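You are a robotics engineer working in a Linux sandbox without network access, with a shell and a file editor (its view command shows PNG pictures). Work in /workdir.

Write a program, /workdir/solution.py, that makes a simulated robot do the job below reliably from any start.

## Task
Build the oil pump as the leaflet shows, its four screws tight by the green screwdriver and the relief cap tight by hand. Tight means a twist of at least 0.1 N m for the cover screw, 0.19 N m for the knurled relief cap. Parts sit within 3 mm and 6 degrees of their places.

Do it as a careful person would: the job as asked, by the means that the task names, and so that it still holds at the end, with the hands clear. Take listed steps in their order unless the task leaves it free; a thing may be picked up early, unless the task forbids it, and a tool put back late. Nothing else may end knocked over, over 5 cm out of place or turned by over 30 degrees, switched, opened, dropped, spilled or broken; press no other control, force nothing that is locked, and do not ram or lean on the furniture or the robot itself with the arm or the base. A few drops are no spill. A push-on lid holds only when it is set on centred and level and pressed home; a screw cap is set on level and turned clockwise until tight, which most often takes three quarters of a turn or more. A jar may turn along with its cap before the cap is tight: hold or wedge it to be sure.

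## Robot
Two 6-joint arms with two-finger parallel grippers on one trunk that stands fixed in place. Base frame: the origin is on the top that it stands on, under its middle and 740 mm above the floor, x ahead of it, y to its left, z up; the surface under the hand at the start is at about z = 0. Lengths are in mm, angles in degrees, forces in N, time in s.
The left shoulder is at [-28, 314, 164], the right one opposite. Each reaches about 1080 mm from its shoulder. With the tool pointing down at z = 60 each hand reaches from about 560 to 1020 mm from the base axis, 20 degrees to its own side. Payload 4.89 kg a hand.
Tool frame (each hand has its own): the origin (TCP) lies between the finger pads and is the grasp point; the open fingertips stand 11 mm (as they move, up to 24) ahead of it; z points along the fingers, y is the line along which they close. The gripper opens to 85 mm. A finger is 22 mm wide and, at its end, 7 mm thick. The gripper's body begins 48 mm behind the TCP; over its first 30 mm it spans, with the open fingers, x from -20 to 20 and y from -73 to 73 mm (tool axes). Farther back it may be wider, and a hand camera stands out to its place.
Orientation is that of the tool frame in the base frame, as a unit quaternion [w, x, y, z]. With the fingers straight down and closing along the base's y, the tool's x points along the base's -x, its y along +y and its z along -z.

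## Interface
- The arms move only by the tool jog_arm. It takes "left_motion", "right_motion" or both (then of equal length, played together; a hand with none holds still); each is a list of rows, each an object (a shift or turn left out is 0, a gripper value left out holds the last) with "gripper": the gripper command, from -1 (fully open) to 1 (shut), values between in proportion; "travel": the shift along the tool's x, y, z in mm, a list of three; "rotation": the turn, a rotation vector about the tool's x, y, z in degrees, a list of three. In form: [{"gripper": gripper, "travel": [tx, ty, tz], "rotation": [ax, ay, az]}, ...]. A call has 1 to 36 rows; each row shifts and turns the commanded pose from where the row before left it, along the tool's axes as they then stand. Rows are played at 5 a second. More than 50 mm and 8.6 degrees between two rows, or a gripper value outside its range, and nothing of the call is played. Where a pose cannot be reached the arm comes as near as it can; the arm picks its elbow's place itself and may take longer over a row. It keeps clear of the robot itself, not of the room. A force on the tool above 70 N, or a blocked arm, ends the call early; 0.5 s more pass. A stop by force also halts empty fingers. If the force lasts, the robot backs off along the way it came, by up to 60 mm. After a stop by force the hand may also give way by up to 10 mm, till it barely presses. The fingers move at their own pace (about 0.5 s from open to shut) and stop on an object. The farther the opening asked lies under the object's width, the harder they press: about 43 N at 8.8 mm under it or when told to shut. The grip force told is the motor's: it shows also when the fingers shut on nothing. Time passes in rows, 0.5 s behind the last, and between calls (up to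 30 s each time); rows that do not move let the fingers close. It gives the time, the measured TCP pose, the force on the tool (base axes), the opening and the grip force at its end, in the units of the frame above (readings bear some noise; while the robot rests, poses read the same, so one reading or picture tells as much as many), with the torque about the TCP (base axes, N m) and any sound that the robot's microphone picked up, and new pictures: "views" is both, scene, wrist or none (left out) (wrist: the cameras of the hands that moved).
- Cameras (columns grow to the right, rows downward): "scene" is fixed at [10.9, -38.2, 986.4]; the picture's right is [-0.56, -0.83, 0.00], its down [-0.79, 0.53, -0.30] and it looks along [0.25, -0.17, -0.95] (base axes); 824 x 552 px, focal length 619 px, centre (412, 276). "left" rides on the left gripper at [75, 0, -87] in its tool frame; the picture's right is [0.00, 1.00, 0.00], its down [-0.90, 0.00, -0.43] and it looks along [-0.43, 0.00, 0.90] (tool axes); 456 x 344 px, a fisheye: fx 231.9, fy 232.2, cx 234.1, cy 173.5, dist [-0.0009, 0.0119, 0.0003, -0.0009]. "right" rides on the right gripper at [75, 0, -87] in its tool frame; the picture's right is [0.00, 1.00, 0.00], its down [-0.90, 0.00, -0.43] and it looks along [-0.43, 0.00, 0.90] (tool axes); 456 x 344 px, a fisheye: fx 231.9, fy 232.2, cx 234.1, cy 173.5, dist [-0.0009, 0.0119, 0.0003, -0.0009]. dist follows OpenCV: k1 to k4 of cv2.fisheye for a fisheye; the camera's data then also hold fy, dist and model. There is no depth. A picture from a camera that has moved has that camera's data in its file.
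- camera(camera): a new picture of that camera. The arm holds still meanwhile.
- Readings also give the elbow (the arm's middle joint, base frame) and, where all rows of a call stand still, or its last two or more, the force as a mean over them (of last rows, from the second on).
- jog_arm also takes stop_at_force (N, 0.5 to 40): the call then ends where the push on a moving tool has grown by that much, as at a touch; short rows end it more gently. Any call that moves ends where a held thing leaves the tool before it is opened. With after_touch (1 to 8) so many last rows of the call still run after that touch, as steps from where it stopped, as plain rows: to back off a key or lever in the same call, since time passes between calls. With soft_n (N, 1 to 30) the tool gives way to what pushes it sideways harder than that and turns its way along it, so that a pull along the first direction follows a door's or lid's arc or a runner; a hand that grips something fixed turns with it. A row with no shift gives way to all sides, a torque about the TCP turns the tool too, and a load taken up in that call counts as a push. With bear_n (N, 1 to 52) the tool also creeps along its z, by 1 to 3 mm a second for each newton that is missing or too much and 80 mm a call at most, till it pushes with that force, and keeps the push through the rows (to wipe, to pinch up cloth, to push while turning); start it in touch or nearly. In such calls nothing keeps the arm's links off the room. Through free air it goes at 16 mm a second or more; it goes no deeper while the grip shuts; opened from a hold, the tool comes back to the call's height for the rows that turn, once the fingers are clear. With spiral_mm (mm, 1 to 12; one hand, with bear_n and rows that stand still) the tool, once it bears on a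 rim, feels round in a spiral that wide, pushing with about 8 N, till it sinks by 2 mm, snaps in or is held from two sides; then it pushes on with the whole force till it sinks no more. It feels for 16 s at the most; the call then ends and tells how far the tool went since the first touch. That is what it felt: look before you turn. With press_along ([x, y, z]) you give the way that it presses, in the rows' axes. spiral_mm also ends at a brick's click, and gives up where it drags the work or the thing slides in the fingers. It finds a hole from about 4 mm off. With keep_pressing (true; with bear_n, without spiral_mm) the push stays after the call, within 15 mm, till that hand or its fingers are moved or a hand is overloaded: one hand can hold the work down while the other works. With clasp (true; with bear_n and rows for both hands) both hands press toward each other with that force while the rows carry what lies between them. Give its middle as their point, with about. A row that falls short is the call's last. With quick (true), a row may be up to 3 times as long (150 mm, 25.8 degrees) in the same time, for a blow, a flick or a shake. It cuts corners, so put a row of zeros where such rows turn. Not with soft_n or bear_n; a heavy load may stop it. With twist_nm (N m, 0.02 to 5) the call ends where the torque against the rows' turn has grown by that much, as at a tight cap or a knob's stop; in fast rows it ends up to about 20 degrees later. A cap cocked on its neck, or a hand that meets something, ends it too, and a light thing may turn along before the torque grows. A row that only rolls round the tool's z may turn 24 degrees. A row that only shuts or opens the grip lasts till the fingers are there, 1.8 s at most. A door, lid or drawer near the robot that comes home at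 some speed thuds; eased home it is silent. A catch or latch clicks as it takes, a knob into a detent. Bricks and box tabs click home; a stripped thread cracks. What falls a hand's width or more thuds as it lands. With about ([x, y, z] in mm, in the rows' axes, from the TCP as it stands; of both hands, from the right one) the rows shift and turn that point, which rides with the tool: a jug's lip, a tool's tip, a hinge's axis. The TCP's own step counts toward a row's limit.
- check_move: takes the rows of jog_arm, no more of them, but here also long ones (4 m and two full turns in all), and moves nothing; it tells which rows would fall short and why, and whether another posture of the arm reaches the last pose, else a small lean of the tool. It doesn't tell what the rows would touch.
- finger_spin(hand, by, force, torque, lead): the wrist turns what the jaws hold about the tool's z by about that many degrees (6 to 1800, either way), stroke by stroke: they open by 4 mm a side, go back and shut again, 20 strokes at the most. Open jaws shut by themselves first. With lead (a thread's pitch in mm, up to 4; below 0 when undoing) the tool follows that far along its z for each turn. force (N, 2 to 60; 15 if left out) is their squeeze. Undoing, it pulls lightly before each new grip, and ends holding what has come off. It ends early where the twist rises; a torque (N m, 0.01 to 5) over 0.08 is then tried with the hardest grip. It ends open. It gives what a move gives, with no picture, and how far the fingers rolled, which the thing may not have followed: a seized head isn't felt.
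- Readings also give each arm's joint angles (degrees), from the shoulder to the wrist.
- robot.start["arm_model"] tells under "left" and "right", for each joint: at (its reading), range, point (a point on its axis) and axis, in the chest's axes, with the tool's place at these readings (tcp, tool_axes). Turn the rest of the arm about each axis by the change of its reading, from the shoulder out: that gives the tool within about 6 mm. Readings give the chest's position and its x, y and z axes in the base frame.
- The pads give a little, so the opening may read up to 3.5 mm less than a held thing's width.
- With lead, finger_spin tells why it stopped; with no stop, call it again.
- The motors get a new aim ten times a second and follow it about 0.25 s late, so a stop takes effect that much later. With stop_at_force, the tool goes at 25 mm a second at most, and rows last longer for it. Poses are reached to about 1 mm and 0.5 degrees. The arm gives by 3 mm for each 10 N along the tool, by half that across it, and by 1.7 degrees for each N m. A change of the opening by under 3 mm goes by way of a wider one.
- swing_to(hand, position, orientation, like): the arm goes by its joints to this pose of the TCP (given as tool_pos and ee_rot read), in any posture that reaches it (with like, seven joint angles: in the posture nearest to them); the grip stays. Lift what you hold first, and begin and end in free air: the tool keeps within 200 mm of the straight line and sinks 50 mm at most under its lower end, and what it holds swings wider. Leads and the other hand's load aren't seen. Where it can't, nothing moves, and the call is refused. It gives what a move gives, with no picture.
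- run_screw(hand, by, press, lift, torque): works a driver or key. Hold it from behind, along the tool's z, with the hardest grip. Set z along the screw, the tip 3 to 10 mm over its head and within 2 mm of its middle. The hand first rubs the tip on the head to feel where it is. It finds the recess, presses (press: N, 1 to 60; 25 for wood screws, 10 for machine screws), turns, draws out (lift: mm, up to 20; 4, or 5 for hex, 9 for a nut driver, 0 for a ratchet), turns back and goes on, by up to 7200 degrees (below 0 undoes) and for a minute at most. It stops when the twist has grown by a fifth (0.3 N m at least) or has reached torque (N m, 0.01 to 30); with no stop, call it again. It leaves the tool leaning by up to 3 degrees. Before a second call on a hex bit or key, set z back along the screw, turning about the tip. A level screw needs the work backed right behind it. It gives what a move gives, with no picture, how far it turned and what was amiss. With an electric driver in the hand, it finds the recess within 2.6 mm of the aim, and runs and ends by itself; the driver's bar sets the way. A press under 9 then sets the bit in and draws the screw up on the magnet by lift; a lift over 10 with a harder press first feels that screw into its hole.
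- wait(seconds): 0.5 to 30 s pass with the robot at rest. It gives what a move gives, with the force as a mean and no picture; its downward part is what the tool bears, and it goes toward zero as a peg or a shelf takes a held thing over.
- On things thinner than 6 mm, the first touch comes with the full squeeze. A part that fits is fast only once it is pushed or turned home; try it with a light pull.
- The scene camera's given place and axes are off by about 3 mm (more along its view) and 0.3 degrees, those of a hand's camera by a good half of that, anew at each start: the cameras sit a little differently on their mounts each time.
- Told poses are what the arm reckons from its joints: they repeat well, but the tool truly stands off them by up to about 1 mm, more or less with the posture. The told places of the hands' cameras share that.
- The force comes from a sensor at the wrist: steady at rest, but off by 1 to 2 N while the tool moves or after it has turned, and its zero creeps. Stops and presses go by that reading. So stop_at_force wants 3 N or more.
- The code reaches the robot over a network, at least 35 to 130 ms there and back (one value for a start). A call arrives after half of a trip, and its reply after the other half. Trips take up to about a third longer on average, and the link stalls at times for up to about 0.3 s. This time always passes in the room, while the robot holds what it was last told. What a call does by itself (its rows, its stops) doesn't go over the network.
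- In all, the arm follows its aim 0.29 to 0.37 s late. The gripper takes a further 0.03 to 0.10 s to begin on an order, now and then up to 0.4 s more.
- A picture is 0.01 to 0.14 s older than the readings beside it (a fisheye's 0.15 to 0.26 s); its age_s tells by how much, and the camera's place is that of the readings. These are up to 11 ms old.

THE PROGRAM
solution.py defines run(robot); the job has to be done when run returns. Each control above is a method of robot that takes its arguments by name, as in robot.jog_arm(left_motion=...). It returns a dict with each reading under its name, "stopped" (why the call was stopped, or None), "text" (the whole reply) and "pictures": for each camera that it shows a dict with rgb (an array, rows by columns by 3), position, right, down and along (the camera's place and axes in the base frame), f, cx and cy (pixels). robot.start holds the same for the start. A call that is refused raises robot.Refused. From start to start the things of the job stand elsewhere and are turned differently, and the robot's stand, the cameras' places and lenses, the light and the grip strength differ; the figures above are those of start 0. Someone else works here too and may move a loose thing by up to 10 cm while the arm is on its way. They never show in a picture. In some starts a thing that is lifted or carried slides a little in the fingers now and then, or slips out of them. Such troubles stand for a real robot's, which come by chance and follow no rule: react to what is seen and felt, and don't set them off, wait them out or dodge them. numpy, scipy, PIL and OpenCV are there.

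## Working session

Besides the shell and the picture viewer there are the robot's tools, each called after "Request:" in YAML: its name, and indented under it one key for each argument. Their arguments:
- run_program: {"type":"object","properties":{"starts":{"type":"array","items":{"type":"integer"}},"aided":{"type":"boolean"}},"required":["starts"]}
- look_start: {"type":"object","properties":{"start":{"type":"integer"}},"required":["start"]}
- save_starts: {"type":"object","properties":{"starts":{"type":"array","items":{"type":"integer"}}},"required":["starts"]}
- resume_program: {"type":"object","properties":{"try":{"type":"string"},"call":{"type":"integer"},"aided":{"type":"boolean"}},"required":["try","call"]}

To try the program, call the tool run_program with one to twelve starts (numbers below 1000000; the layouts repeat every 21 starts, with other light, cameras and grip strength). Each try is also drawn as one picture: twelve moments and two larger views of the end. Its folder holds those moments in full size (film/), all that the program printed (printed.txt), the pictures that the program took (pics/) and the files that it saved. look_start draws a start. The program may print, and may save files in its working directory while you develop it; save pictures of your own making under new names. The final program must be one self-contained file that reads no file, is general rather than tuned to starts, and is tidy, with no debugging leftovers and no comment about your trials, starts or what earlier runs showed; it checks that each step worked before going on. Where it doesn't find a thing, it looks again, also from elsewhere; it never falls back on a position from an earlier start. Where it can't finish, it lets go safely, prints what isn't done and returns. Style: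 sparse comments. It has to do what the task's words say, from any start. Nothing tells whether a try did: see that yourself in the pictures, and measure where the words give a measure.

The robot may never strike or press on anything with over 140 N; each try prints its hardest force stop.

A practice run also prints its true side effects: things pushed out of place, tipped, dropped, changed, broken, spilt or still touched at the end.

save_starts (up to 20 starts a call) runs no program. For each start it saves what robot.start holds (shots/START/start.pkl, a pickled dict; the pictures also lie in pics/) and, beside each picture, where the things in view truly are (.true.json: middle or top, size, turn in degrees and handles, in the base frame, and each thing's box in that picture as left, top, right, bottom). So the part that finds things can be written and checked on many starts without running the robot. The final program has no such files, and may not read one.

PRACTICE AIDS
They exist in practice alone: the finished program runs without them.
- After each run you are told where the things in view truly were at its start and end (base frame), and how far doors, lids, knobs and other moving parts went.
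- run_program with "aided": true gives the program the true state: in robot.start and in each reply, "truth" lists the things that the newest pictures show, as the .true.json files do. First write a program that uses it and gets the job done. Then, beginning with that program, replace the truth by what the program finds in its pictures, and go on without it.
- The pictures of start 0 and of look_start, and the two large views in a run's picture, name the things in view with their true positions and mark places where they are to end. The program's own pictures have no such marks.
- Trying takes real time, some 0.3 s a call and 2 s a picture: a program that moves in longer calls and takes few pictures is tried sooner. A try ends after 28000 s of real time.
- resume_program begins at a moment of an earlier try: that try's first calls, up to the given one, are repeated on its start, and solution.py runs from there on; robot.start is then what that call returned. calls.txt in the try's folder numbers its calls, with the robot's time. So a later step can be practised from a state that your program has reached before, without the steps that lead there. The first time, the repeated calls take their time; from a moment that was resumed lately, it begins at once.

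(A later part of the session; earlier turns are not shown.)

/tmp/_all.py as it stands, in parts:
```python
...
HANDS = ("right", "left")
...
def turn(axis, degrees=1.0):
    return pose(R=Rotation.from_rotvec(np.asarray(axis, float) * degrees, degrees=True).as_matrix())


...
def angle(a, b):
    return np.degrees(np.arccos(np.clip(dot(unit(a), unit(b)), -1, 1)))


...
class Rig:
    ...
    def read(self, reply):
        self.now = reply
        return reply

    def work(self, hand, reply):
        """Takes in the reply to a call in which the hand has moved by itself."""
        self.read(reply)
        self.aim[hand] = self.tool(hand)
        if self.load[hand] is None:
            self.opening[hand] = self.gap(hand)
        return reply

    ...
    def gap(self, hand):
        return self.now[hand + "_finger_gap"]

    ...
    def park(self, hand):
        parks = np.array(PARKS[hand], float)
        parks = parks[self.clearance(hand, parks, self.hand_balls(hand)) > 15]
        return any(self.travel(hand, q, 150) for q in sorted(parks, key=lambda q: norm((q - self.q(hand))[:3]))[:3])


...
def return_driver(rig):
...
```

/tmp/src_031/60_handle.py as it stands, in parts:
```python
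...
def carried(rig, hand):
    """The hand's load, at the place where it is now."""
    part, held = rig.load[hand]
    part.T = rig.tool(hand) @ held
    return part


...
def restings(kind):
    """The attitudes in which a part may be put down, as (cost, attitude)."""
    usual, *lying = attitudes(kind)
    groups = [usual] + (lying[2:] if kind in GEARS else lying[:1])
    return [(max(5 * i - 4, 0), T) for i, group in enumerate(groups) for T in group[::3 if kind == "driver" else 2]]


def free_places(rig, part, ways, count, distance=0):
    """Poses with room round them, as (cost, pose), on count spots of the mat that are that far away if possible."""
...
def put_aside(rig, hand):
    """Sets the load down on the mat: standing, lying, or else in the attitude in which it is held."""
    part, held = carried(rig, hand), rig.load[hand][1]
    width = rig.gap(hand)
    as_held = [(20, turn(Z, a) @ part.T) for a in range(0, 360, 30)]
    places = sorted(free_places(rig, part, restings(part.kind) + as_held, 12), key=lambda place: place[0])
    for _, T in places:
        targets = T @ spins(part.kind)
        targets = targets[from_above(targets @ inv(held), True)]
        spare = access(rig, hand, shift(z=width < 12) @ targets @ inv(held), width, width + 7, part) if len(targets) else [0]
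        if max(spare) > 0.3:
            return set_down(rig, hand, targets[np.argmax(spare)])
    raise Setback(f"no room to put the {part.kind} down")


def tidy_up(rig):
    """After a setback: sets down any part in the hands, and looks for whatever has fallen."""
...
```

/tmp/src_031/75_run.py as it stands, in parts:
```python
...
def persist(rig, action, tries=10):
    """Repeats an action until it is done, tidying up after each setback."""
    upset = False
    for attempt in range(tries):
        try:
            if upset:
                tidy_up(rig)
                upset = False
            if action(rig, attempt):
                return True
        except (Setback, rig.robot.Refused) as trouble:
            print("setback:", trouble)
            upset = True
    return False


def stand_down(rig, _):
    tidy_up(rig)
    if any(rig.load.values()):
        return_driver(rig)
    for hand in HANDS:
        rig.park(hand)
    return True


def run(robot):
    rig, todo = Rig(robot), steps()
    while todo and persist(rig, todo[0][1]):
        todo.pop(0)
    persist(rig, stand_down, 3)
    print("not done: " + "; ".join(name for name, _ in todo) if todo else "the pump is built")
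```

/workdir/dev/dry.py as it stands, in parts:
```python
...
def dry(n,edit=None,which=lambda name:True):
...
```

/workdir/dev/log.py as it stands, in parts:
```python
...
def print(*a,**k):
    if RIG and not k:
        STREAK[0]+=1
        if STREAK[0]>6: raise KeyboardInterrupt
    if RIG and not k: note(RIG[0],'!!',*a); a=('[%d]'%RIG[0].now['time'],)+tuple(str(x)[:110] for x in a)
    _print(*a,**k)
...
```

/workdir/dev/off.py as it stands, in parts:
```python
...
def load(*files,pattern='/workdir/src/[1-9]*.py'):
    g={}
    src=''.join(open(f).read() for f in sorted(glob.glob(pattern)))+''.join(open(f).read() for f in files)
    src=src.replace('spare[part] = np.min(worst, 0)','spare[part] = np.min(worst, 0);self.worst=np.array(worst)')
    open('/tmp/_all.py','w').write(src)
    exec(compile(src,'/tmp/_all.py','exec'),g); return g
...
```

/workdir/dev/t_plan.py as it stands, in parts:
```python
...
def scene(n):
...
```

```bash
cd /workdir; python3 - <<'E'
p='src/60_handle.py'; s=open(p).read()
s=s.replace('''    """Sets the load down on the mat: standing, lying, or else in the attitude in which it is held."""
    part, held = carried(rig, hand), rig.load[hand][1]
    width = rig.gap(hand)
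    as_held = [(20, turn(Z, a) @ part.T) for a in range(0, 360, 30)]
    places = sorted(free_places(rig, part, restings(part.kind) + as_held, 12), key=lambda place: place[0])
''','''    """Sets the load down on the mat: standing, lying, or else as the grip allows."""
    part, held = carried(rig, hand), rig.load[hand][1]
    width = rig.gap(hand)
    makeshifts = [(20, turn(Z, a) @ (turn(Y, 76) if part.kind == "driver" else part.T)) for a in range(0, 360, 30)]
    places = sorted(free_places(rig, part, restings(part.kind) + makeshifts, 12), key=lambda place: place[0])
''')
open(p,'w').write(s)
p='src/75_run.py'; s=open(p).read()
s=s.replace('''def stand_down(rig, _):
    tidy_up(rig)
    if any(rig.load.values()):
        return_driver(rig)
    for hand in HANDS:
        rig.park(hand)
    return True
''','''def stand_down(rig, attempt):
    """Empties the hands and takes them clear of the work."""
    tidy_up(rig)
    for hand in HANDS:
        if rig.load[hand] and attempt < 2:
            return_driver(rig)
        elif rig.load[hand]:
            put_aside(rig, hand)
    return all([rig.park(hand) for hand in HANDS])
''')
s=s.replace("persist(rig, stand_down, 3)","persist(rig, stand_down, 4)")
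s=s.replace("except (Setback, rig.robot.Refused) as trouble:","except (Setback, rig.robot.Refused, ArithmeticError, LookupError, ValueError, cv2.error) as trouble:")
open(p,'w').write(s)
E
cat > /tmp/t8.py <<'E'
import sys;sys.path.insert(0,'/workdir/dev')
import dry as D
G=D.G
for n in (0,18,8):
    def steps0(old=G['steps']): return old()
    r0=D.scene(n)
    def which(name): return name.startswith('fit the') and False or name.startswith('tighten the screw at (20, 43')
    old=G['stand_down']
    def sd(rig,attempt):
        print('load',{h:l and l[0].kind for h,l in rig.load.items()})
        ok=old(rig,2); d=[t for t in rig.things if t.kind=='driver'][0]; print(ok,rig.load,d.middle,D.angle(d.axis,D.Z)); return ok
    D.stand_down=sd
    D.dry(n,which=which)
E
export OMP_NUM_THREADS=1; python3 /tmp/t8.py
```

```text
load {'right': 'driver', 'left': None}
setback: no room to put the driver down
load {'right': 'driver', 'left': None}
setback: no room to put the driver down
0 cpu 2 sim 88 calls 53 []
load {'right': 'driver', 'left': None}
setback: no room to put the driver down
load {'right': 'driver', 'left': None}
setback: no room to put the driver down
18 cpu 1 sim 87 calls 54 []
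load {'right': 'driver', 'left': None}
True {'right': None, 'left': None} [ 150.  -887.    14.1] 86.5
8 cpu 2 sim 105 calls 59 []
```

```bash
cd /workdir; python3 - <<'E'
p='src/60_handle.py'; s=open(p).read()
s=s.replace('''    makeshifts = [(20, turn(Z, a) @ (turn(Y, 76) if part.kind == "driver" else part.T)) for a in range(0, 360, 30)]
''','''    slants = [turn(Y, 76), turn(Y, 64)] if part.kind == "driver" else [part.T]
    makeshifts = [(20 + 5 * i, turn(Z, a) @ T) for i, T in enumerate(slants) for a in range(0, 360, 30)]
''')
open(p,'w').write(s)
E
export OMP_NUM_THREADS=1; python3 /tmp/t8.py; cat src/[1-7]*.py > solution.py; python3 -m pyflakes solution.py 2>&1 | head; awk 'length>125' solution.py | wc -l; rm -rf /tmp/src_032; cp -r src /tmp/src_032
```

```text
load {'right': 'driver', 'left': None}
True {'right': None, 'left': None} [430.   13.   14.1] 86.5
0 cpu 2 sim 100 calls 57 []
load {'right': 'driver', 'left': None}
True {'right': None, 'left': None} [ 360.  -577.    14.1] 86.5
18 cpu 2 sim 100 calls 60 []
load {'right': 'driver', 'left': None}
True {'right': None, 'left': None} [ 150.  -887.    14.1] 86.5
8 cpu 1 sim 105 calls 59 []
python3.13: No module named pyflakes
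0
```

Request:
run_program:
  starts: [41,42,43,44,45,46,47,48,49,50,51,52]
  aided: false

```text
start 41: the program ran to its end; ended at 2182 s after 1165 calls; force stops 0; side effects: none; picture: runs/032_start41/film.png
truly, at the start (base frame, mm): dowel pin middle [260.0, -710.0, 25.0], turned -90.0 degrees; gear housing middle [413.0, -327.0, 9.0], turned 2.0 degrees; long-shafted drive gear middle [219.0, -223.0, 34.0], turned 119.0 degrees; black idler gear middle [296.0, -447.0, 26.0], turned -130.0 degrees; pump cover middle [173.0, -511.0, 6.0], turned -32.0 degrees; bronze bush middle [397.0, -625.0, 10.0], turned 145.0 degrees; bronze bush middle [406.0, -475.0, 10.0], turned 78.0 degrees; relief piston middle [128.0, -672.0, 11.0], turned -142.0 degrees; relief spring middle [388.0, -805.0, 13.0], turned 125.0 degrees; cover screw middle [376.0, -729.0, 20.0], turned 87.0 degrees; cover screw middle [176.0, -686.0, 20.0], turned 56.0 degrees; knurled relief cap middle [484.0, -533.0, 19.0], turned 134.0 degrees; filter bowl middle [315.0, -12.0, 78.0], turned -90.0 degrees; new filter element middle [337.0, -147.0, 47.0], turned -90.0 degrees; cartridge filter leaflet middle [624.0, -12.0, 133.0], turned -90.0 degrees; new bypass valve middle [263.0, -147.0, 20.0], turned -90.0 degrees
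truly, at the end (base frame, mm): dowel pin middle [300.0, -492.0, 37.0], turned -78.0 degrees; dowel pin middle [300.0, -582.0, 37.0], turned -79.0 degrees; gear housing middle [300.0, -537.0, 37.0], turned -90.0 degrees; long-shafted drive gear middle [300.0, -521.0, 51.0], turned 57.0 degrees; black idler gear middle [300.0, -553.0, 43.0], turned -145.0 degrees; pump cover middle [225.0, -569.0, 30.0], turned 2.0 degrees; bronze bush middle [397.0, -625.0, 10.0], turned 145.0 degrees; bronze bush middle [406.0, -475.0, 10.0], turned 78.0 degrees; relief piston middle [128.0, -672.0, 11.0], turned -142.0 degrees; relief spring middle [388.0, -805.0, 13.0], turned 125.0 degrees; cover screw middle [376.0, -729.0, 20.0], turned 87.0 degrees; cover screw middle [176.0, -686.0, 20.0], turned 56.0 degrees; cover screw middle [320.0, -786.0, 24.0], turned -90.0 degrees; cover screw middle [180.0, -766.0, 20.0], turned -48.0 degrees; knurled relief cap middle [484.0, -533.0, 19.0], turned 134.0 degrees; oil pump leaflet middle [628.0, -542.0, 133.0], turned -89.0 degrees
setback: the cover does not go in
setback: no cover is to be seen
setback: no cover is to be seen
setback: no cover is to be seen
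setback: no cover is to be seen
setback: no cover is to be seen
setback: no cover is to be seen
setback: no cover is to be seen
setback: no cover is to be seen
setback: no cover is to be seen
not done: fit the cover at (0, 0); fit the bush at (0, 16); fit the bush at (0, -16); fit the screw at (20, 43); fit the screw at (-20, -43); fit the screw at (-20, 43); fit the screw at (20, -43); tighten the screw at (20, 43); tighten the screw at (-20, -43); tighten the screw at (-20, 43); tighten the screw at (20, -43); put the screwdriver back; fit the piston at (0, -92); fit the spring at (0, -92); fit the cap at (0, -92); tighten the cap

start 42: the program ran to its end; ended at 2464 s after 986 calls; force stops 0; side effects: none; picture: runs/032_start42/film.png
truly, at the start (base frame, mm): dowel pin middle [260.0, -360.0, 25.0], turned -90.0 degrees; dowel pin middle [260.0, -398.0, 25.0], turned -90.0 degrees; gear housing middle [129.0, 46.0, 9.0], turned 29.0 degrees; long-shafted drive gear middle [312.0, -109.0, 25.0], turned -15.0 degrees; black idler gear middle [145.0, -109.0, 26.0], turned -109.0 degrees; pump cover middle [456.0, -123.0, 6.0], turned 92.0 degrees; bronze bush middle [179.0, -239.0, 10.0], turned -152.0 degrees; bronze bush middle [159.0, -193.0, 10.0], turned -88.0 degrees; relief piston middle [213.0, -443.0, 7.0], turned 92.0 degrees; relief spring middle [169.0, -321.0, 13.0], turned -52.0 degrees; cover screw middle [394.0, -302.0, 20.0], turned -45.0 degrees; cover screw middle [388.0, -344.0, 20.0], turned 72.0 degrees; cover screw middle [500.0, -369.0, 20.0], turned 130.0 degrees; cover screw middle [303.0, -527.0, 20.0], turned 136.0 degrees; knurled relief cap middle [482.0, -263.0, 19.0], turned -134.0 degrees; oil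 pump leaflet middle [624.0, -162.0, 133.0], turned -89.0 degrees
truly, at the end (base frame, mm): dowel pin middle [300.0, -142.0, 37.0], turned -78.0 degrees; dowel pin middle [300.0, -232.0, 37.0], turned -59.0 degrees; gear housing middle [300.0, -187.0, 37.0], turned -90.0 degrees; long-shafted drive gear middle [300.0, -172.0, 51.0], turned 118.0 degrees; black idler gear middle [300.0, -203.0, 43.0], turned -137.0 degrees; pump cover middle [300.0, -187.0, 52.0], turned 90.0 degrees; bronze bush middle [300.0, -203.0, 57.0], turned -134.0 degrees; bronze bush middle [300.0, -171.0, 57.0], turned -84.0 degrees; relief spring middle [299.0, -279.0, 57.0], turned -18.0 degrees; cover screw middle [280.0, -230.0, 42.0], turned 147.0 degrees; cover screw middle [280.0, -144.0, 42.0], turned -20.0 degrees; cover screw middle [320.0, -144.0, 42.0], turned 40.0 degrees; cover screw middle [320.0, -230.0, 42.0], turned 97.0 degrees; knurled relief cap middle [300.0, -279.0, 59.0], turned -147.0 degrees; filter bowl middle [315.0, 338.0, 78.0], turned -90.0 degrees; cartridge filter leaflet middle [624.0, 338.0, 133.0], turned -90.0 degrees
setback: the idler does not go in
setback: the fingers did not shut on the idler
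the pump is built

start 43: the program ran to its end; ended at 2107 s after 804 calls; force stops 0; side effects: none; picture: runs/032_start43/film.png
truly, at the start (base frame, mm): dowel pin middle [260.0, -360.0, 25.0], turned -90.0 degrees; dowel pin middle [260.0, -398.0, 25.0], turned -90.0 degrees; gear housing middle [387.0, 5.0, 9.0], turned -87.0 degrees; long-shafted drive gear middle [474.0, -257.0, 34.0], turned 18.0 degrees; black idler gear middle [165.0, -4.0, 26.0], turned -138.0 degrees; pump cover middle [444.0, -133.0, 6.0], turned -54.0 degrees; bronze bush middle [141.0, -100.0, 10.0], turned 114.0 degrees; bronze bush middle [495.0, 58.0, 10.0], turned 111.0 degrees; relief piston middle [377.0, -317.0, 11.0], turned -133.0 degrees; relief spring middle [207.0, -256.0, 13.0], turned 159.0 degrees; cover screw middle [373.0, -359.0, 20.0], turned -39.0 degrees; cover screw middle [383.0, -549.0, 20.0], turned -56.0 degrees; cover screw middle [393.0, -277.0, 20.0], turned 126.0 degrees; cover screw middle [346.0, -524.0, 20.0], turned -90.0 degrees; knurled relief cap middle [399.0, -232.0, 19.0], turned -23.0 degrees; oil pump leaflet middle [621.0, -201.0, 133.0], turned -89.0 degrees
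truly, at the end (base frame, mm): dowel pin middle [300.0, -142.0, 37.0], turned -75.0 degrees; dowel pin middle [300.0, -232.0, 37.0], turned -77.0 degrees; gear housing middle [300.0, -187.0, 37.0], turned -90.0 degrees; long-shafted drive gear middle [300.0, -171.0, 51.0], turned 33.0 degrees; black idler gear middle [300.0, -203.0, 43.0], turned 165.0 degrees; pump cover middle [301.0, -187.0, 52.0], turned -90.0 degrees; bronze bush middle [301.0, -203.0, 57.0], turned 131.0 degrees; bronze bush middle [301.0, -171.0, 57.0], turned 96.0 degrees; relief piston middle [300.0, -280.0, 33.0], turned -136.0 degrees; relief spring middle [299.0, -279.0, 57.0], turned 158.0 degrees; cover screw middle [280.0, -230.0, 42.0], turned -156.0 degrees; cover screw middle [320.0, -230.0, 42.0], turned -159.0 degrees; cover screw middle [320.0, -144.0, 42.0], turned 9.0 degrees; cover screw middle [280.0, -144.0, 42.0], turned -11.0 degrees; knurled relief cap middle [300.0, -279.0, 59.0], turned -21.0 degrees; filter bowl middle [315.0, 338.0, 78.0], turned -90.0 degrees
the pump is built

start 44: the program ran to its end; ended at 2488 s after 1038 calls; force stops 0; side effects: none; picture: runs/032_start44/film.png
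truly, at the start (base frame, mm): dowel pin middle [260.0, -660.0, 25.0], turned -90.0 degrees; dowel pin middle [260.0, -698.0, 25.0], turned -90.0 degrees; gear housing middle [431.0, -281.0, 9.0], turned 144.0 degrees; long-shafted drive gear middle [137.0, -246.0, 34.0], turned -102.0 degrees; black idler gear middle [427.0, -543.0, 26.0], turned 88.0 degrees; pump cover middle [445.0, -426.0, 6.0], turned 117.0 degrees; bronze bush middle [356.0, -170.0, 10.0], turned 84.0 degrees; bronze bush middle [198.0, -326.0, 10.0], turned -113.0 degrees; relief piston middle [209.0, -552.0, 11.0], turned -73.0 degrees; relief spring middle [247.0, -804.0, 13.0], turned -24.0 degrees; cover screw middle [125.0, -539.0, 20.0], turned -69.0 degrees; cover screw middle [320.0, -698.0, 24.0], turned -90.0 degrees; cover screw middle [320.0, -736.0, 24.0], turned -90.0 degrees; cover screw middle [192.0, -766.0, 20.0], turned -59.0 degrees; knurled relief cap middle [357.0, -484.0, 19.0], turned 115.0 degrees; filter bowl middle [315.0, 38.0, 78.0], turned -90.0 degrees
truly, at the end (base frame, mm): gear housing middle [300.0, -488.0, 37.0], turned 90.0 degrees; long-shafted drive gear middle [300.0, -471.0, 51.0], turned -77.0 degrees; black idler gear middle [300.0, -504.0, 43.0], turned 61.0 degrees; pump cover middle [300.0, -488.0, 52.0], turned -90.0 degrees; bronze bush middle [300.0, -471.0, 57.0], turned 55.0 degrees; bronze bush middle [300.0, -504.0, 57.0], turned -52.0 degrees; relief piston middle [300.0, -580.0, 33.0], turned -56.0 degrees; relief spring middle [300.0, -579.0, 57.0], turned -9.0 degrees; cover screw middle [320.0, -530.0, 42.0], turned 96.0 degrees; cover screw middle [280.0, -530.0, 42.0], turned 152.0 degrees; cover screw middle [280.0, -444.0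, 42.0], turned 165.0 degrees; cover screw middle [320.0, -444.0, 42.0], turned -132.0 degrees; knurled relief cap middle [300.0, -579.0, 59.0], turned 86.0 degrees; clear rocker cover middle [450.0, 418.0, 43.0], turned -90.0 degrees; pushrod middle [326.0, 311.0, 39.0], turned -90.0 degrees; scrap tray middle [325.0, 183.0, 15.0], turned -90.0 degrees
setback: the housing is not where it was
setback: stopped on the way: stopped in row 9 (right hand): the held thing left the tool; the commanded pose is now the measured one
setback: stopped on the way: stopped in row 5 (right hand): the held thing left the tool; the commanded pose is now the measured one
setback: a straight move ended early: stopped in row 3 (right hand): the held thing left the tool; the commanded pose is now the measured one
setback: stopped on the way: stopped in row 3 (right hand): the held thing left the tool; the commanded pose is now the measured one
setback: the screw is not known to be tight: the bit has found no recess
the pump is built

start 45: the program ran to its end; ended at 2415 s after 976 calls; force stops 0; side effects: none; picture: runs/032_start45/film.png
truly, at the start (base frame, mm): dowel pin middle [260.0, -360.0, 25.0], turned -90.0 degrees; dowel pin middle [260.0, -398.0, 25.0], turned -90.0 degrees; gear housing middle [433.0, 22.0, 9.0], turned -137.0 degrees; long-shafted drive gear middle [99.0, -61.0, 34.0], turned -126.0 degrees; black idler gear middle [383.0, -271.0, 26.0], turned -22.0 degrees; pump cover middle [454.0, -153.0, 6.0], turned -69.0 degrees; bronze bush middle [133.0, -254.0, 10.0], turned 94.0 degrees; bronze bush middle [129.0, -198.0, 10.0], turned 12.0 degrees; relief piston middle [341.0, -535.0, 11.0], turned 71.0 degrees; relief spring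 middle [197.0, -265.0, 13.0], turned 131.0 degrees; cover screw middle [192.0, -221.0, 20.0], turned 130.0 degrees; cover screw middle [388.0, -345.0, 20.0], turned 123.0 degrees; cover screw middle [369.0, -409.0, 20.0], turned -107.0 degrees; cover screw middle [382.0, -472.0, 20.0], turned 179.0 degrees; knurled relief cap middle [450.0, -260.0, 19.0], turned -111.0 degrees; oil pump leaflet middle [619.0, -174.0, 133.0], turned -91.0 degrees
truly, at the end (base frame, mm): dowel pin middle [300.0, -142.0, 37.0], turned -76.0 degrees; dowel pin middle [300.0, -232.0, 37.0], turned -75.0 degrees; gear housing middle [300.0, -188.0, 37.0], turned -90.0 degrees; long-shafted drive gear middle [300.0, -172.0, 51.0], turned -154.0 degrees; black idler gear middle [300.0, -203.0, 43.0], turned 27.0 degrees; pump cover middle [300.0, -187.0, 52.0], turned -90.0 degrees; bronze bush middle [300.0, -203.0, 57.0], turned 108.0 degrees; bronze bush middle [300.0, -172.0, 57.0], turned 26.0 degrees; relief piston middle [300.0, -280.0, 33.0], turned 111.0 degrees; relief spring middle [300.0, -279.0, 57.0], turned 129.0 degrees; cover screw middle [320.0, -144.0, 42.0], turned -15.0 degrees; cover screw middle [280.0, -230.0, 42.0], turned 27.0 degrees; cover screw middle [280.0, -144.0, 42.0], turned -152.0 degrees; cover screw middle [320.0, -230.0, 42.0], turned 102.0 degrees; knurled relief cap middle [300.0, -279.0, 59.0], turned -108.0 degrees; filter bowl middle [315.0, 338.0, 78.0], turned -90.0 degrees
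setback: the screw is not known to be tight: it turns freely and follows no thread
setback: the screw is not known to be tight: the bit has slid off the head
the pump is built

start 46: the program ran to its end; ended at 2553 s after 1017 calls; force stops 0; side effects: none; picture: runs/032_start46/film.png
truly, at the start (base frame, mm): dowel pin middle [260.0, -660.0, 25.0], turned -90.0 degrees; dowel pin middle [260.0, -698.0, 25.0], turned -90.0 degrees; gear housing middle [461.0, -354.0, 9.0], turned -115.0 degrees; long-shafted drive gear middle [372.0, -345.0, 34.0], turned 34.0 degrees; black idler gear middle [190.0, -522.0, 26.0], turned 166.0 degrees; pump cover middle [449.0, -526.0, 6.0], turned -126.0 degrees; bronze bush middle [523.0, -254.0, 10.0], turned -67.0 degrees; bronze bush middle [197.0, -406.0, 10.0], turned 167.0 degrees; relief piston middle [387.0, -432.0, 11.0], turned -110.0 degrees; relief spring middle [259.0, -826.0, 13.0], turned -129.0 degrees; cover screw middle [375.0, -628.0, 20.0], turned -55.0 degrees; cover screw middle [190.0, -696.0, 20.0], turned 7.0 degrees; knurled relief cap middle [232.0, -591.0, 19.0], turned -33.0 degrees; cartridge filter leaflet middle [624.0, 38.0, 133.0], turned -90.0 degrees; filter bowl middle [315.0, 38.0, 78.0], turned -90.0 degrees; new filter element middle [337.0, -97.0, 47.0], turned -90.0 degrees
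truly, at the end (base frame, mm): gear housing middle [301.0, -487.0, 37.0], turned -90.0 degrees; long-shafted drive gear middle [300.0, -472.0, 51.0], turned 3.0 degrees; black idler gear middle [300.0, -504.0, 43.0], turned -91.0 degrees; pump cover middle [301.0, -487.0, 52.0], turned -90.0 degrees; bronze bush middle [301.0, -471.0, 57.0], turned -112.0 degrees; bronze bush middle [301.0, -503.0, 57.0], turned 143.0 degrees; relief piston middle [300.0, -579.0, 33.0], turned -139.0 degrees; relief spring middle [301.0, -579.0, 57.0], turned -53.0 degrees; cover screw middle [320.0, -444.0, 42.0], turned -171.0 degrees; cover screw middle [320.0, -530.0, 42.0], turned -34.0 degrees; cover screw middle [280.0, -530.0, 42.0], turned -47.0 degrees; cover screw middle [280.0, -444.0, 42.0], turned -28.0 degrees; knurled relief cap middle [300.0, -579.0, 59.0], turned -34.0 degrees; scrap tray middle [325.0, 183.0, 15.0], turned -90.0 degrees; filter bowl middle [315.0, 38.0, 78.0], turned -90.0 degrees; cartridge filter leaflet middle [624.0, 38.0, 133.0], turned -90.0 degrees
setback: the housing is not in its seat
setback: the idler does not go in
setback: the fingers did not shut on the bush
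setback: the screw is not known to be tight: the bit has found no recess
the pump is built

start 47: the program ran to its end; ended at 2271 s after 1130 calls; force stops 0; side effects: none; picture: runs/032_start47/film.png
truly, at the start (base frame, mm): dowel pin middle [260.0, -660.0, 25.0], turned -90.0 degrees; dowel pin middle [260.0, -698.0, 25.0], turned -90.0 degrees; gear housing middle [423.0, -317.0, 9.0], turned -99.0 degrees; long-shafted drive gear middle [506.0, -238.0, 34.0], turned 155.0 degrees; black idler gear middle [209.0, -403.0, 18.0], turned 147.0 degrees; pump cover middle [408.0, -444.0, 6.0], turned 26.0 degrees; bronze bush middle [420.0, -205.0, 10.0], turned 47.0 degrees; bronze bush middle [174.0, -310.0, 10.0], turned 136.0 degrees; relief piston middle [101.0, -705.0, 11.0], turned -68.0 degrees; relief spring middle [135.0, -658.0, 13.0], turned -114.0 degrees; cover screw middle [374.0, -635.0, 20.0], turned -24.0 degrees; cover screw middle [320.0, -698.0, 24.0], turned -90.0 degrees; cover screw middle [390.0, -703.0, 20.0], turned 100.0 degrees; cover screw middle [404.0, -845.0, 20.0], turned 89.0 degrees; knurled relief cap middle [440.0, -563.0, 19.0], turned 156.0 degrees; cartridge filter leaflet middle [624.0, 38.0, 133.0], turned -90.0 degrees
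truly, at the end (base frame, mm): dowel pin middle [291.0, -518.0, 32.0], turned 39.0 degrees; gear housing middle [423.0, -317.0, 9.0], turned -99.0 degrees; long-shafted drive gear middle [506.0, -238.0, 34.0], turned 155.0 degrees; black idler gear middle [209.0, -403.0, 18.0], turned 147.0 degrees; pump cover middle [408.0, -444.0, 6.0], turned 26.0 degrees; bronze bush middle [420.0, -205.0, 10.0], turned 47.0 degrees; bronze bush middle [174.0, -310.0, 10.0], turned 136.0 degrees; relief piston middle [101.0, -705.0, 11.0], turned -68.0 degrees; relief spring middle [135.0, -658.0, 13.0], turned -114.0 degrees; cover screw middle [374.0, -635.0, 20.0], turned -24.0 degrees; cover screw middle [320.0, -698.0, 24.0], turned -90.0 degrees; cover screw middle [390.0, -703.0, 20.0], turned 100.0 degrees; cover screw middle [404.0, -845.0, 20.0], turned 89.0 degrees; knurled relief cap middle [440.0, -563.0, 19.0], turned 156.0 degrees; oil pump leaflet middle [618.0, -507.0, 133.0], turned -89.0 degrees
setback: the dowel is not in its seat
setback: no dowel is to be seen
setback: no dowel is to be seen
setback: no dowel is to be seen
setback: no dowel is to be seen
setback: no dowel is to be seen
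setback: no dowel is to be seen
setback: no dowel is to be seen
setback: no dowel is to be seen
setback: no dowel is to be seen
not done: fit the dowel at (0, -45); fit the housing at (0, 0); fit the drive at (0, 16); fit the idler at (0, -16); fit the cover at (0, 0); fit the bush at (0, 16); fit the bush at (0, -16); fit the screw at (20, 43); fit the screw at (-20, -43); fit the screw at (-20, 43); fit the screw at (20, -43); tighten the screw at (20, 43); tighten the screw at (-20, -43); tighten the screw at (-20, 43); tighten the screw at (20, -43); put the screwdriver back; fit the piston at (0, -92); fit the spring at (0, -92); fit the cap at (0, -92); tighten the cap

start 48: the program ran to its end; ended at 2148 s after 838 calls; force stops 0; side effects: none; picture: runs/032_start48/film.png
truly, at the start (base frame, mm): dowel pin middle [260.0, -360.0, 25.0], turned -90.0 degrees; dowel pin middle [260.0, -398.0, 25.0], turned -90.0 degrees; gear housing middle [160.0, -187.0, 9.0], turned -70.0 degrees; long-shafted drive gear middle [312.0, 88.0, 34.0], turned -150.0 degrees; black idler gear middle [196.0, 38.0, 26.0], turned -42.0 degrees; pump cover middle [425.0, -106.0, 6.0], turned -177.0 degrees; bronze bush middle [449.0, -19.0, 10.0], turned -159.0 degrees; bronze bush middle [243.0, -98.0, 10.0], turned 56.0 degrees; relief spring middle [486.0, -321.0, 13.0], turned -173.0 degrees; cover screw middle [429.0, -212.0, 20.0], turned 59.0 degrees; cover screw middle [220.0, -358.0, 20.0], turned -41.0 degrees; cover screw middle [320.0, -436.0, 24.0], turned -90.0 degrees; cover screw middle [320.0, -474.0, 24.0], turned -90.0 degrees; knurled relief cap middle [362.0, -173.0, 19.0], turned -68.0 degrees; oil pump leaflet middle [624.0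, -212.0, 133.0], turned -90.0 degrees; green cross screwdriver middle [391.0, -443.0, 15.0], turned -80.0 degrees
truly, at the end (base frame, mm): dowel pin middle [300.0, -142.0, 37.0], turned -77.0 degrees; dowel pin middle [300.0, -232.0, 37.0], turned -79.0 degrees; gear housing middle [300.0, -187.0, 37.0], turned -90.0 degrees; long-shafted drive gear middle [300.0, -171.0, 51.0], turned -149.0 degrees; black idler gear middle [300.0, -204.0, 43.0], turned -86.0 degrees; pump cover middle [300.0, -187.0, 52.0], turned 90.0 degrees; bronze bush middle [300.0, -172.0, 57.0], turned -157.0 degrees; bronze bush middle [301.0, -204.0, 57.0], turned 43.0 degrees; relief piston middle [300.0, -279.0, 33.0], turned 58.0 degrees; relief spring middle [301.0, -280.0, 57.0], turned -172.0 degrees; cover screw middle [320.0, -144.0, 42.0], turned -58.0 degrees; cover screw middle [280.0, -230.0, 42.0], turned -150.0 degrees; cover screw middle [320.0, -230.0, 42.0], turned 177.0 degrees; cover screw middle [280.0, -144.0, 42.0], turned 159.0 degrees; knurled relief cap middle [300.0, -279.0, 59.0], turned -83.0 degrees; filter bowl middle [315.0, 338.0, 78.0], turned -90.0 degrees
setback: the screw is not known to be tight: the bit has found no recess
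the pump is built

start 49: the program ran to its end; ended at 2849 s after 1187 calls; force stops 0; side effects: none; picture: runs/032_start49/film.png
truly, at the start (base frame, mm): dowel pin middle [260.0, -360.0, 25.0], turned -90.0 degrees; dowel pin middle [260.0, -398.0, 25.0], turned -90.0 degrees; gear housing middle [427.0, -74.0, 9.0], turned 121.0 degrees; long-shafted drive gear middle [171.0, -130.0, 34.0], turned 129.0 degrees; black idler gear middle [278.0, 115.0, 26.0], turned 108.0 degrees; pump cover middle [168.0, -262.0, 6.0], turned 71.0 degrees; bronze bush middle [503.0, 92.0, 10.0], turned 106.0 degrees; bronze bush middle [396.0, -218.0, 10.0], turned -160.0 degrees; relief piston middle [386.0, -498.0, 11.0], turned -90.0 degrees; relief spring middle [381.0, -367.0, 13.0], turned 119.0 degrees; cover screw middle [394.0, -174.0, 20.0], turned -21.0 degrees; cover screw middle [375.0, -278.0, 20.0], turned 156.0 degrees; cover screw middle [400.0, -404.0, 20.0], turned -154.0 degrees; cover screw middle [321.0, -519.0, 20.0], turned 49.0 degrees; knurled relief cap middle [473.0, -256.0, 19.0], turned -88.0 degrees; oil pump leaflet middle [612.0, -191.0, 133.0], turned -87.0 degrees
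truly, at the end (base frame, mm): gear housing middle [301.0, -187.0, 37.0], turned 90.0 degrees; long-shafted drive gear middle [300.0, -171.0, 51.0], turned 109.0 degrees; black idler gear middle [300.0, -204.0, 43.0], turned 56.0 degrees; pump cover middle [301.0, -187.0, 52.0], turned 90.0 degrees; bronze bush middle [301.0, -204.0, 57.0], turned 81.0 degrees; bronze bush middle [300.0, -171.0, 57.0], turned -143.0 degrees; relief piston middle [300.0, -279.0, 33.0], turned -168.0 degrees; relief spring middle [300.0, -279.0, 57.0], turned 128.0 degrees; cover screw middle [320.0, -144.0, 42.0], turned -135.0 degrees; cover screw middle [280.0, -230.0, 42.0], turned 37.0 degrees; cover screw middle [280.0, -144.0, 42.0], turned 85.0 degrees; cover screw middle [320.0, -230.0, 42.0], turned -13.0 degrees; knurled relief cap middle [300.0, -279.0, 59.0], turned -83.0 degrees; filter bowl middle [315.0, 338.0, 78.0], turned -90.0 degrees; cartridge filter leaflet middle [624.0, 338.0, 133.0], turned -90.0 degrees; new filter element middle [337.0, 203.0, 47.0], turned -90.0 degrees
setback: the fingers met something beside the dowel
setback: a straight move ended early: stopped in row 6 (right hand): the held thing left the tool; the commanded pose is now the measured one
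setback: a straight move ended early: stopped in row 6 (left hand): the held thing left the tool; the commanded pose is now the measured one
setback: no idler is to be seen
setback: the screw is not known to be tight: the bit has found no recess
setback: the screw is not known to be tight: the driver has shifted
setback: a straight move ended early: stopped in row 6 (right hand): the held thing left the tool; the commanded pose is now the measured one
the pump is built

start 50: the program ran to its end; ended at 2895 s after 1529 calls; force stops 0; side effects: none; picture: runs/032_start50/film.png
truly, at the start (base frame, mm): dowel pin middle [260.0, -760.0, 25.0], turned -90.0 degrees; gear housing middle [409.0, -405.0, 9.0], turned 177.0 degrees; long-shafted drive gear middle [524.0, -313.0, 34.0], turned -26.0 degrees; black idler gear middle [354.0, -661.0, 26.0], turned 152.0 degrees; pump cover middle [413.0, -544.0, 6.0], turned -100.0 degrees; bronze bush middle [446.0, -277.0, 10.0], turned -31.0 degrees; bronze bush middle [134.0, -633.0, 10.0], turned 148.0 degrees; relief piston middle [169.0, -824.0, 11.0], turned -102.0 degrees; relief spring middle [236.0, -608.0, 13.0], turned -122.0 degrees; cover screw middle [369.0, -732.0, 20.0], turned -47.0 degrees; cover screw middle [403.0, -787.0, 20.0], turned -46.0 degrees; cover screw middle [210.0, -772.0, 20.0], turned -78.0 degrees; knurled relief cap middle [457.0, -636.0, 19.0], turned 7.0 degrees; filter bowl middle [315.0, -62.0, 78.0], turned -90.0 degrees; cartridge filter leaflet middle [624.0, -62.0, 133.0], turned -90.0 degrees; new filter element middle [337.0, -197.0, 47.0], turned -90.0 degrees
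truly, at the end (base frame, mm): gear housing middle [300.0, -588.0, 37.0], turned 90.0 degrees; long-shafted drive gear middle [300.0, -572.0, 51.0], turned -11.0 degrees; black idler gear middle [300.0, -604.0, 43.0], turned 134.0 degrees; pump cover middle [300.0, -588.0, 52.0], turned -90.0 degrees; bronze bush middle [300.0, -572.0, 57.0], turned -96.0 degrees; bronze bush middle [300.0, -604.0, 57.0], turned 109.0 degrees; relief piston middle [169.0, -824.0, 11.0], turned -102.0 degrees; relief spring middle [236.0, -608.0, 13.0], turned -122.0 degrees; cover screw middle [320.0, -544.0, 42.0], turned -168.0 degrees; cover screw middle [280.0, -544.0, 47.0], turned -75.0 degrees; cover screw middle [280.0, -631.0, 47.0], turned -63.0 degrees; cover screw middle [320.0, -630.0, 47.0], turned 37.0 degrees; knurled relief cap middle [457.0, -636.0, 19.0], turned 7.0 degrees; clear rocker cover middle [450.0, 318.0, 43.0], turned -90.0 degrees; pushrod middle [326.0, 331.0, 39.0], turned -90.0 degrees; pushrod middle [326.0, 291.0, 39.0], turned -90.0 degrees
setback: the screw is not known to be tight: the bit has found no recess
setback: stopped on the way: stopped in row 1 (right hand): the held thing left the tool; the commanded pose is now the measured one
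setback: no driver is to be seen
setback: no driver is to be seen
setback: no driver is to be seen
setback: no driver is to be seen
setback: no driver is to be seen
setback: no driver is to be seen
setback: no driver is to be seen
setback: no driver is to be seen
setback: no driver is to be seen
not done: tighten the screw at (-20, -43); tighten the screw at (-20, 43); tighten the screw at (20, -43); put the screwdriver back; fit the piston at (0, -92); fit the spring at (0, -92); fit the cap at (0, -92); tighten the cap

start 51: the program ran to its end; ended at 2339 s after 924 calls; force stops 0; side effects: none; picture: runs/032_start51/film.png
truly, at the start (base frame, mm): dowel pin middle [260.0, -360.0, 25.0], turned -90.0 degrees; dowel pin middle [260.0, -398.0, 25.0], turned -90.0 degrees; gear housing middle [454.0, 86.0, 9.0], turned -3.0 degrees; long-shafted drive gear middle [109.0, -115.0, 34.0], turned 61.0 degrees; black idler gear middle [195.0, -247.0, 26.0], turned 172.0 degrees; pump cover middle [424.0, -36.0, 6.0], turned 180.0 degrees; bronze bush middle [303.0, 125.0, 10.0], turned -123.0 degrees; bronze bush middle [207.0, -113.0, 10.0], turned -38.0 degrees; relief piston middle [393.0, -390.0, 11.0], turned -45.0 degrees; relief spring middle [155.0, -179.0, 13.0], turned -29.0 degrees; cover screw middle [207.0, -306.0, 20.0], turned 72.0 degrees; cover screw middle [447.0, -237.0, 20.0], turned 137.0 degrees; cover screw middle [320.0, -436.0, 24.0], turned -90.0 degrees; cover screw middle [400.0, -440.0, 20.0], turned 65.0 degrees; knurled relief cap middle [385.0, -147.0, 19.0], turned 51.0 degrees; oil pump leaflet middle [604.0, -315.0, 133.0], turned -89.0 degrees
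truly, at the end (base frame, mm): dowel pin middle [300.0, -142.0, 37.0], turned -75.0 degrees; dowel pin middle [300.0, -232.0, 37.0], turned -75.0 degrees; gear housing middle [300.0, -187.0, 37.0], turned -90.0 degrees; long-shafted drive gear middle [300.0, -172.0, 51.0], turned 78.0 degrees; black idler gear middle [300.0, -204.0, 43.0], turned -170.0 degrees; pump cover middle [300.0, -188.0, 52.0], turned 90.0 degrees; bronze bush middle [300.0, -204.0, 57.0], turned -152.0 degrees; bronze bush middle [300.0, -172.0, 57.0], turned -52.0 degrees; relief piston middle [300.0, -280.0, 33.0], turned -35.0 degrees; relief spring middle [300.0, -280.0, 57.0], turned -14.0 degrees; cover screw middle [280.0, -230.0, 42.0], turned -57.0 degrees; cover screw middle [320.0, -144.0, 42.0], turned -7.0 degrees; cover screw middle [280.0, -144.0, 42.0], turned 148.0 degrees; cover screw middle [320.0, -230.0, 42.0], turned -9.0 degrees; knurled relief cap middle [300.0, -279.0, 59.0], turned 38.0 degrees; filter bowl middle [315.0, 338.0, 78.0], turned -90.0 degrees
setback: a straight move ended early: stopped in row 6 (right hand): the held thing left the tool; the commanded pose is now the measured one
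setback: the screw is not known to be tight: the bit has found no recess
setback: stopped on the way: stopped in row 1 (right hand): the held thing left the tool; the commanded pose is now the measured one
the pump is built

start 52: the program ran to its end; ended at 2381 s after 950 calls; force stops 0; side effects: none; picture: runs/032_start52/film.png
truly, at the start (base frame, mm): dowel pin middle [260.0, -360.0, 25.0], turned -90.0 degrees; dowel pin middle [260.0, -398.0, 25.0], turned -90.0 degrees; gear housing middle [370.0, -274.0, 9.0], turned 90.0 degrees; long-shafted drive gear middle [418.0, 24.0, 34.0], turned 105.0 degrees; black idler gear middle [87.0, -66.0, 26.0], turned -148.0 degrees; pump cover middle [410.0, -121.0, 6.0], turned -57.0 degrees; bronze bush middle [312.0, 95.0, 10.0], turned -82.0 degrees; bronze bush middle [221.0, 88.0, 10.0], turned 29.0 degrees; relief piston middle [397.0, -403.0, 11.0], turned 113.0 degrees; relief spring middle [194.0, -269.0, 13.0], turned 164.0 degrees; cover screw middle [320.0, -360.0, 24.0], turned -90.0 degrees; cover screw middle [439.0, -317.0, 20.0], turned 53.0 degrees; cover screw middle [324.0, -530.0, 20.0], turned 120.0 degrees; cover screw middle [235.0, -540.0, 20.0], turned -64.0 degrees; knurled relief cap middle [449.0, -227.0, 19.0], turned 170.0 degrees; green cross screwdriver middle [487.0, -379.0, 15.0], turned -88.0 degrees
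truly, at the end (base frame, mm): dowel pin middle [300.0, -143.0, 37.0], turned -79.0 degrees; dowel pin middle [300.0, -233.0, 37.0], turned -79.0 degrees; gear housing middle [300.0, -188.0, 37.0], turned 90.0 degrees; long-shafted drive gear middle [300.0, -171.0, 51.0], turned 93.0 degrees; black idler gear middle [300.0, -204.0, 43.0], turned -178.0 degrees; pump cover middle [300.0, -188.0, 52.0], turned -90.0 degrees; bronze bush middle [300.0, -204.0, 57.0], turned -113.0 degrees; bronze bush middle [300.0, -172.0, 57.0], turned -2.0 degrees; relief spring middle [300.0, -280.0, 57.0], turned 170.0 degrees; cover screw middle [280.0, -230.0, 42.0], turned 167.0 degrees; cover screw middle [320.0, -144.0, 42.0], turned -48.0 degrees; cover screw middle [280.0, -144.0, 42.0], turned 74.0 degrees; cover screw middle [320.0, -230.0, 42.0], turned 53.0 degrees; knurled relief cap middle [300.0, -279.0, 59.0], turned 154.0 degrees; filter bowl middle [315.0, 338.0, 78.0], turned -90.0 degrees; cartridge filter leaflet middle [624.0, 338.0, 133.0], turned -90.0 degrees
setback: a straight move ended early: stopped in row 6 (left hand): the held thing left the tool; the commanded pose is now the measured one
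setback: a straight move ended early: stopped in row 6 (left hand): the held thing left the tool; the commanded pose is now the measured one
setback: the bush is not where it was
setback: the screw is not known to be tight: the bit has found no recess
setback: the screw is not known to be tight: the bit has found no recess
the pump is built
```

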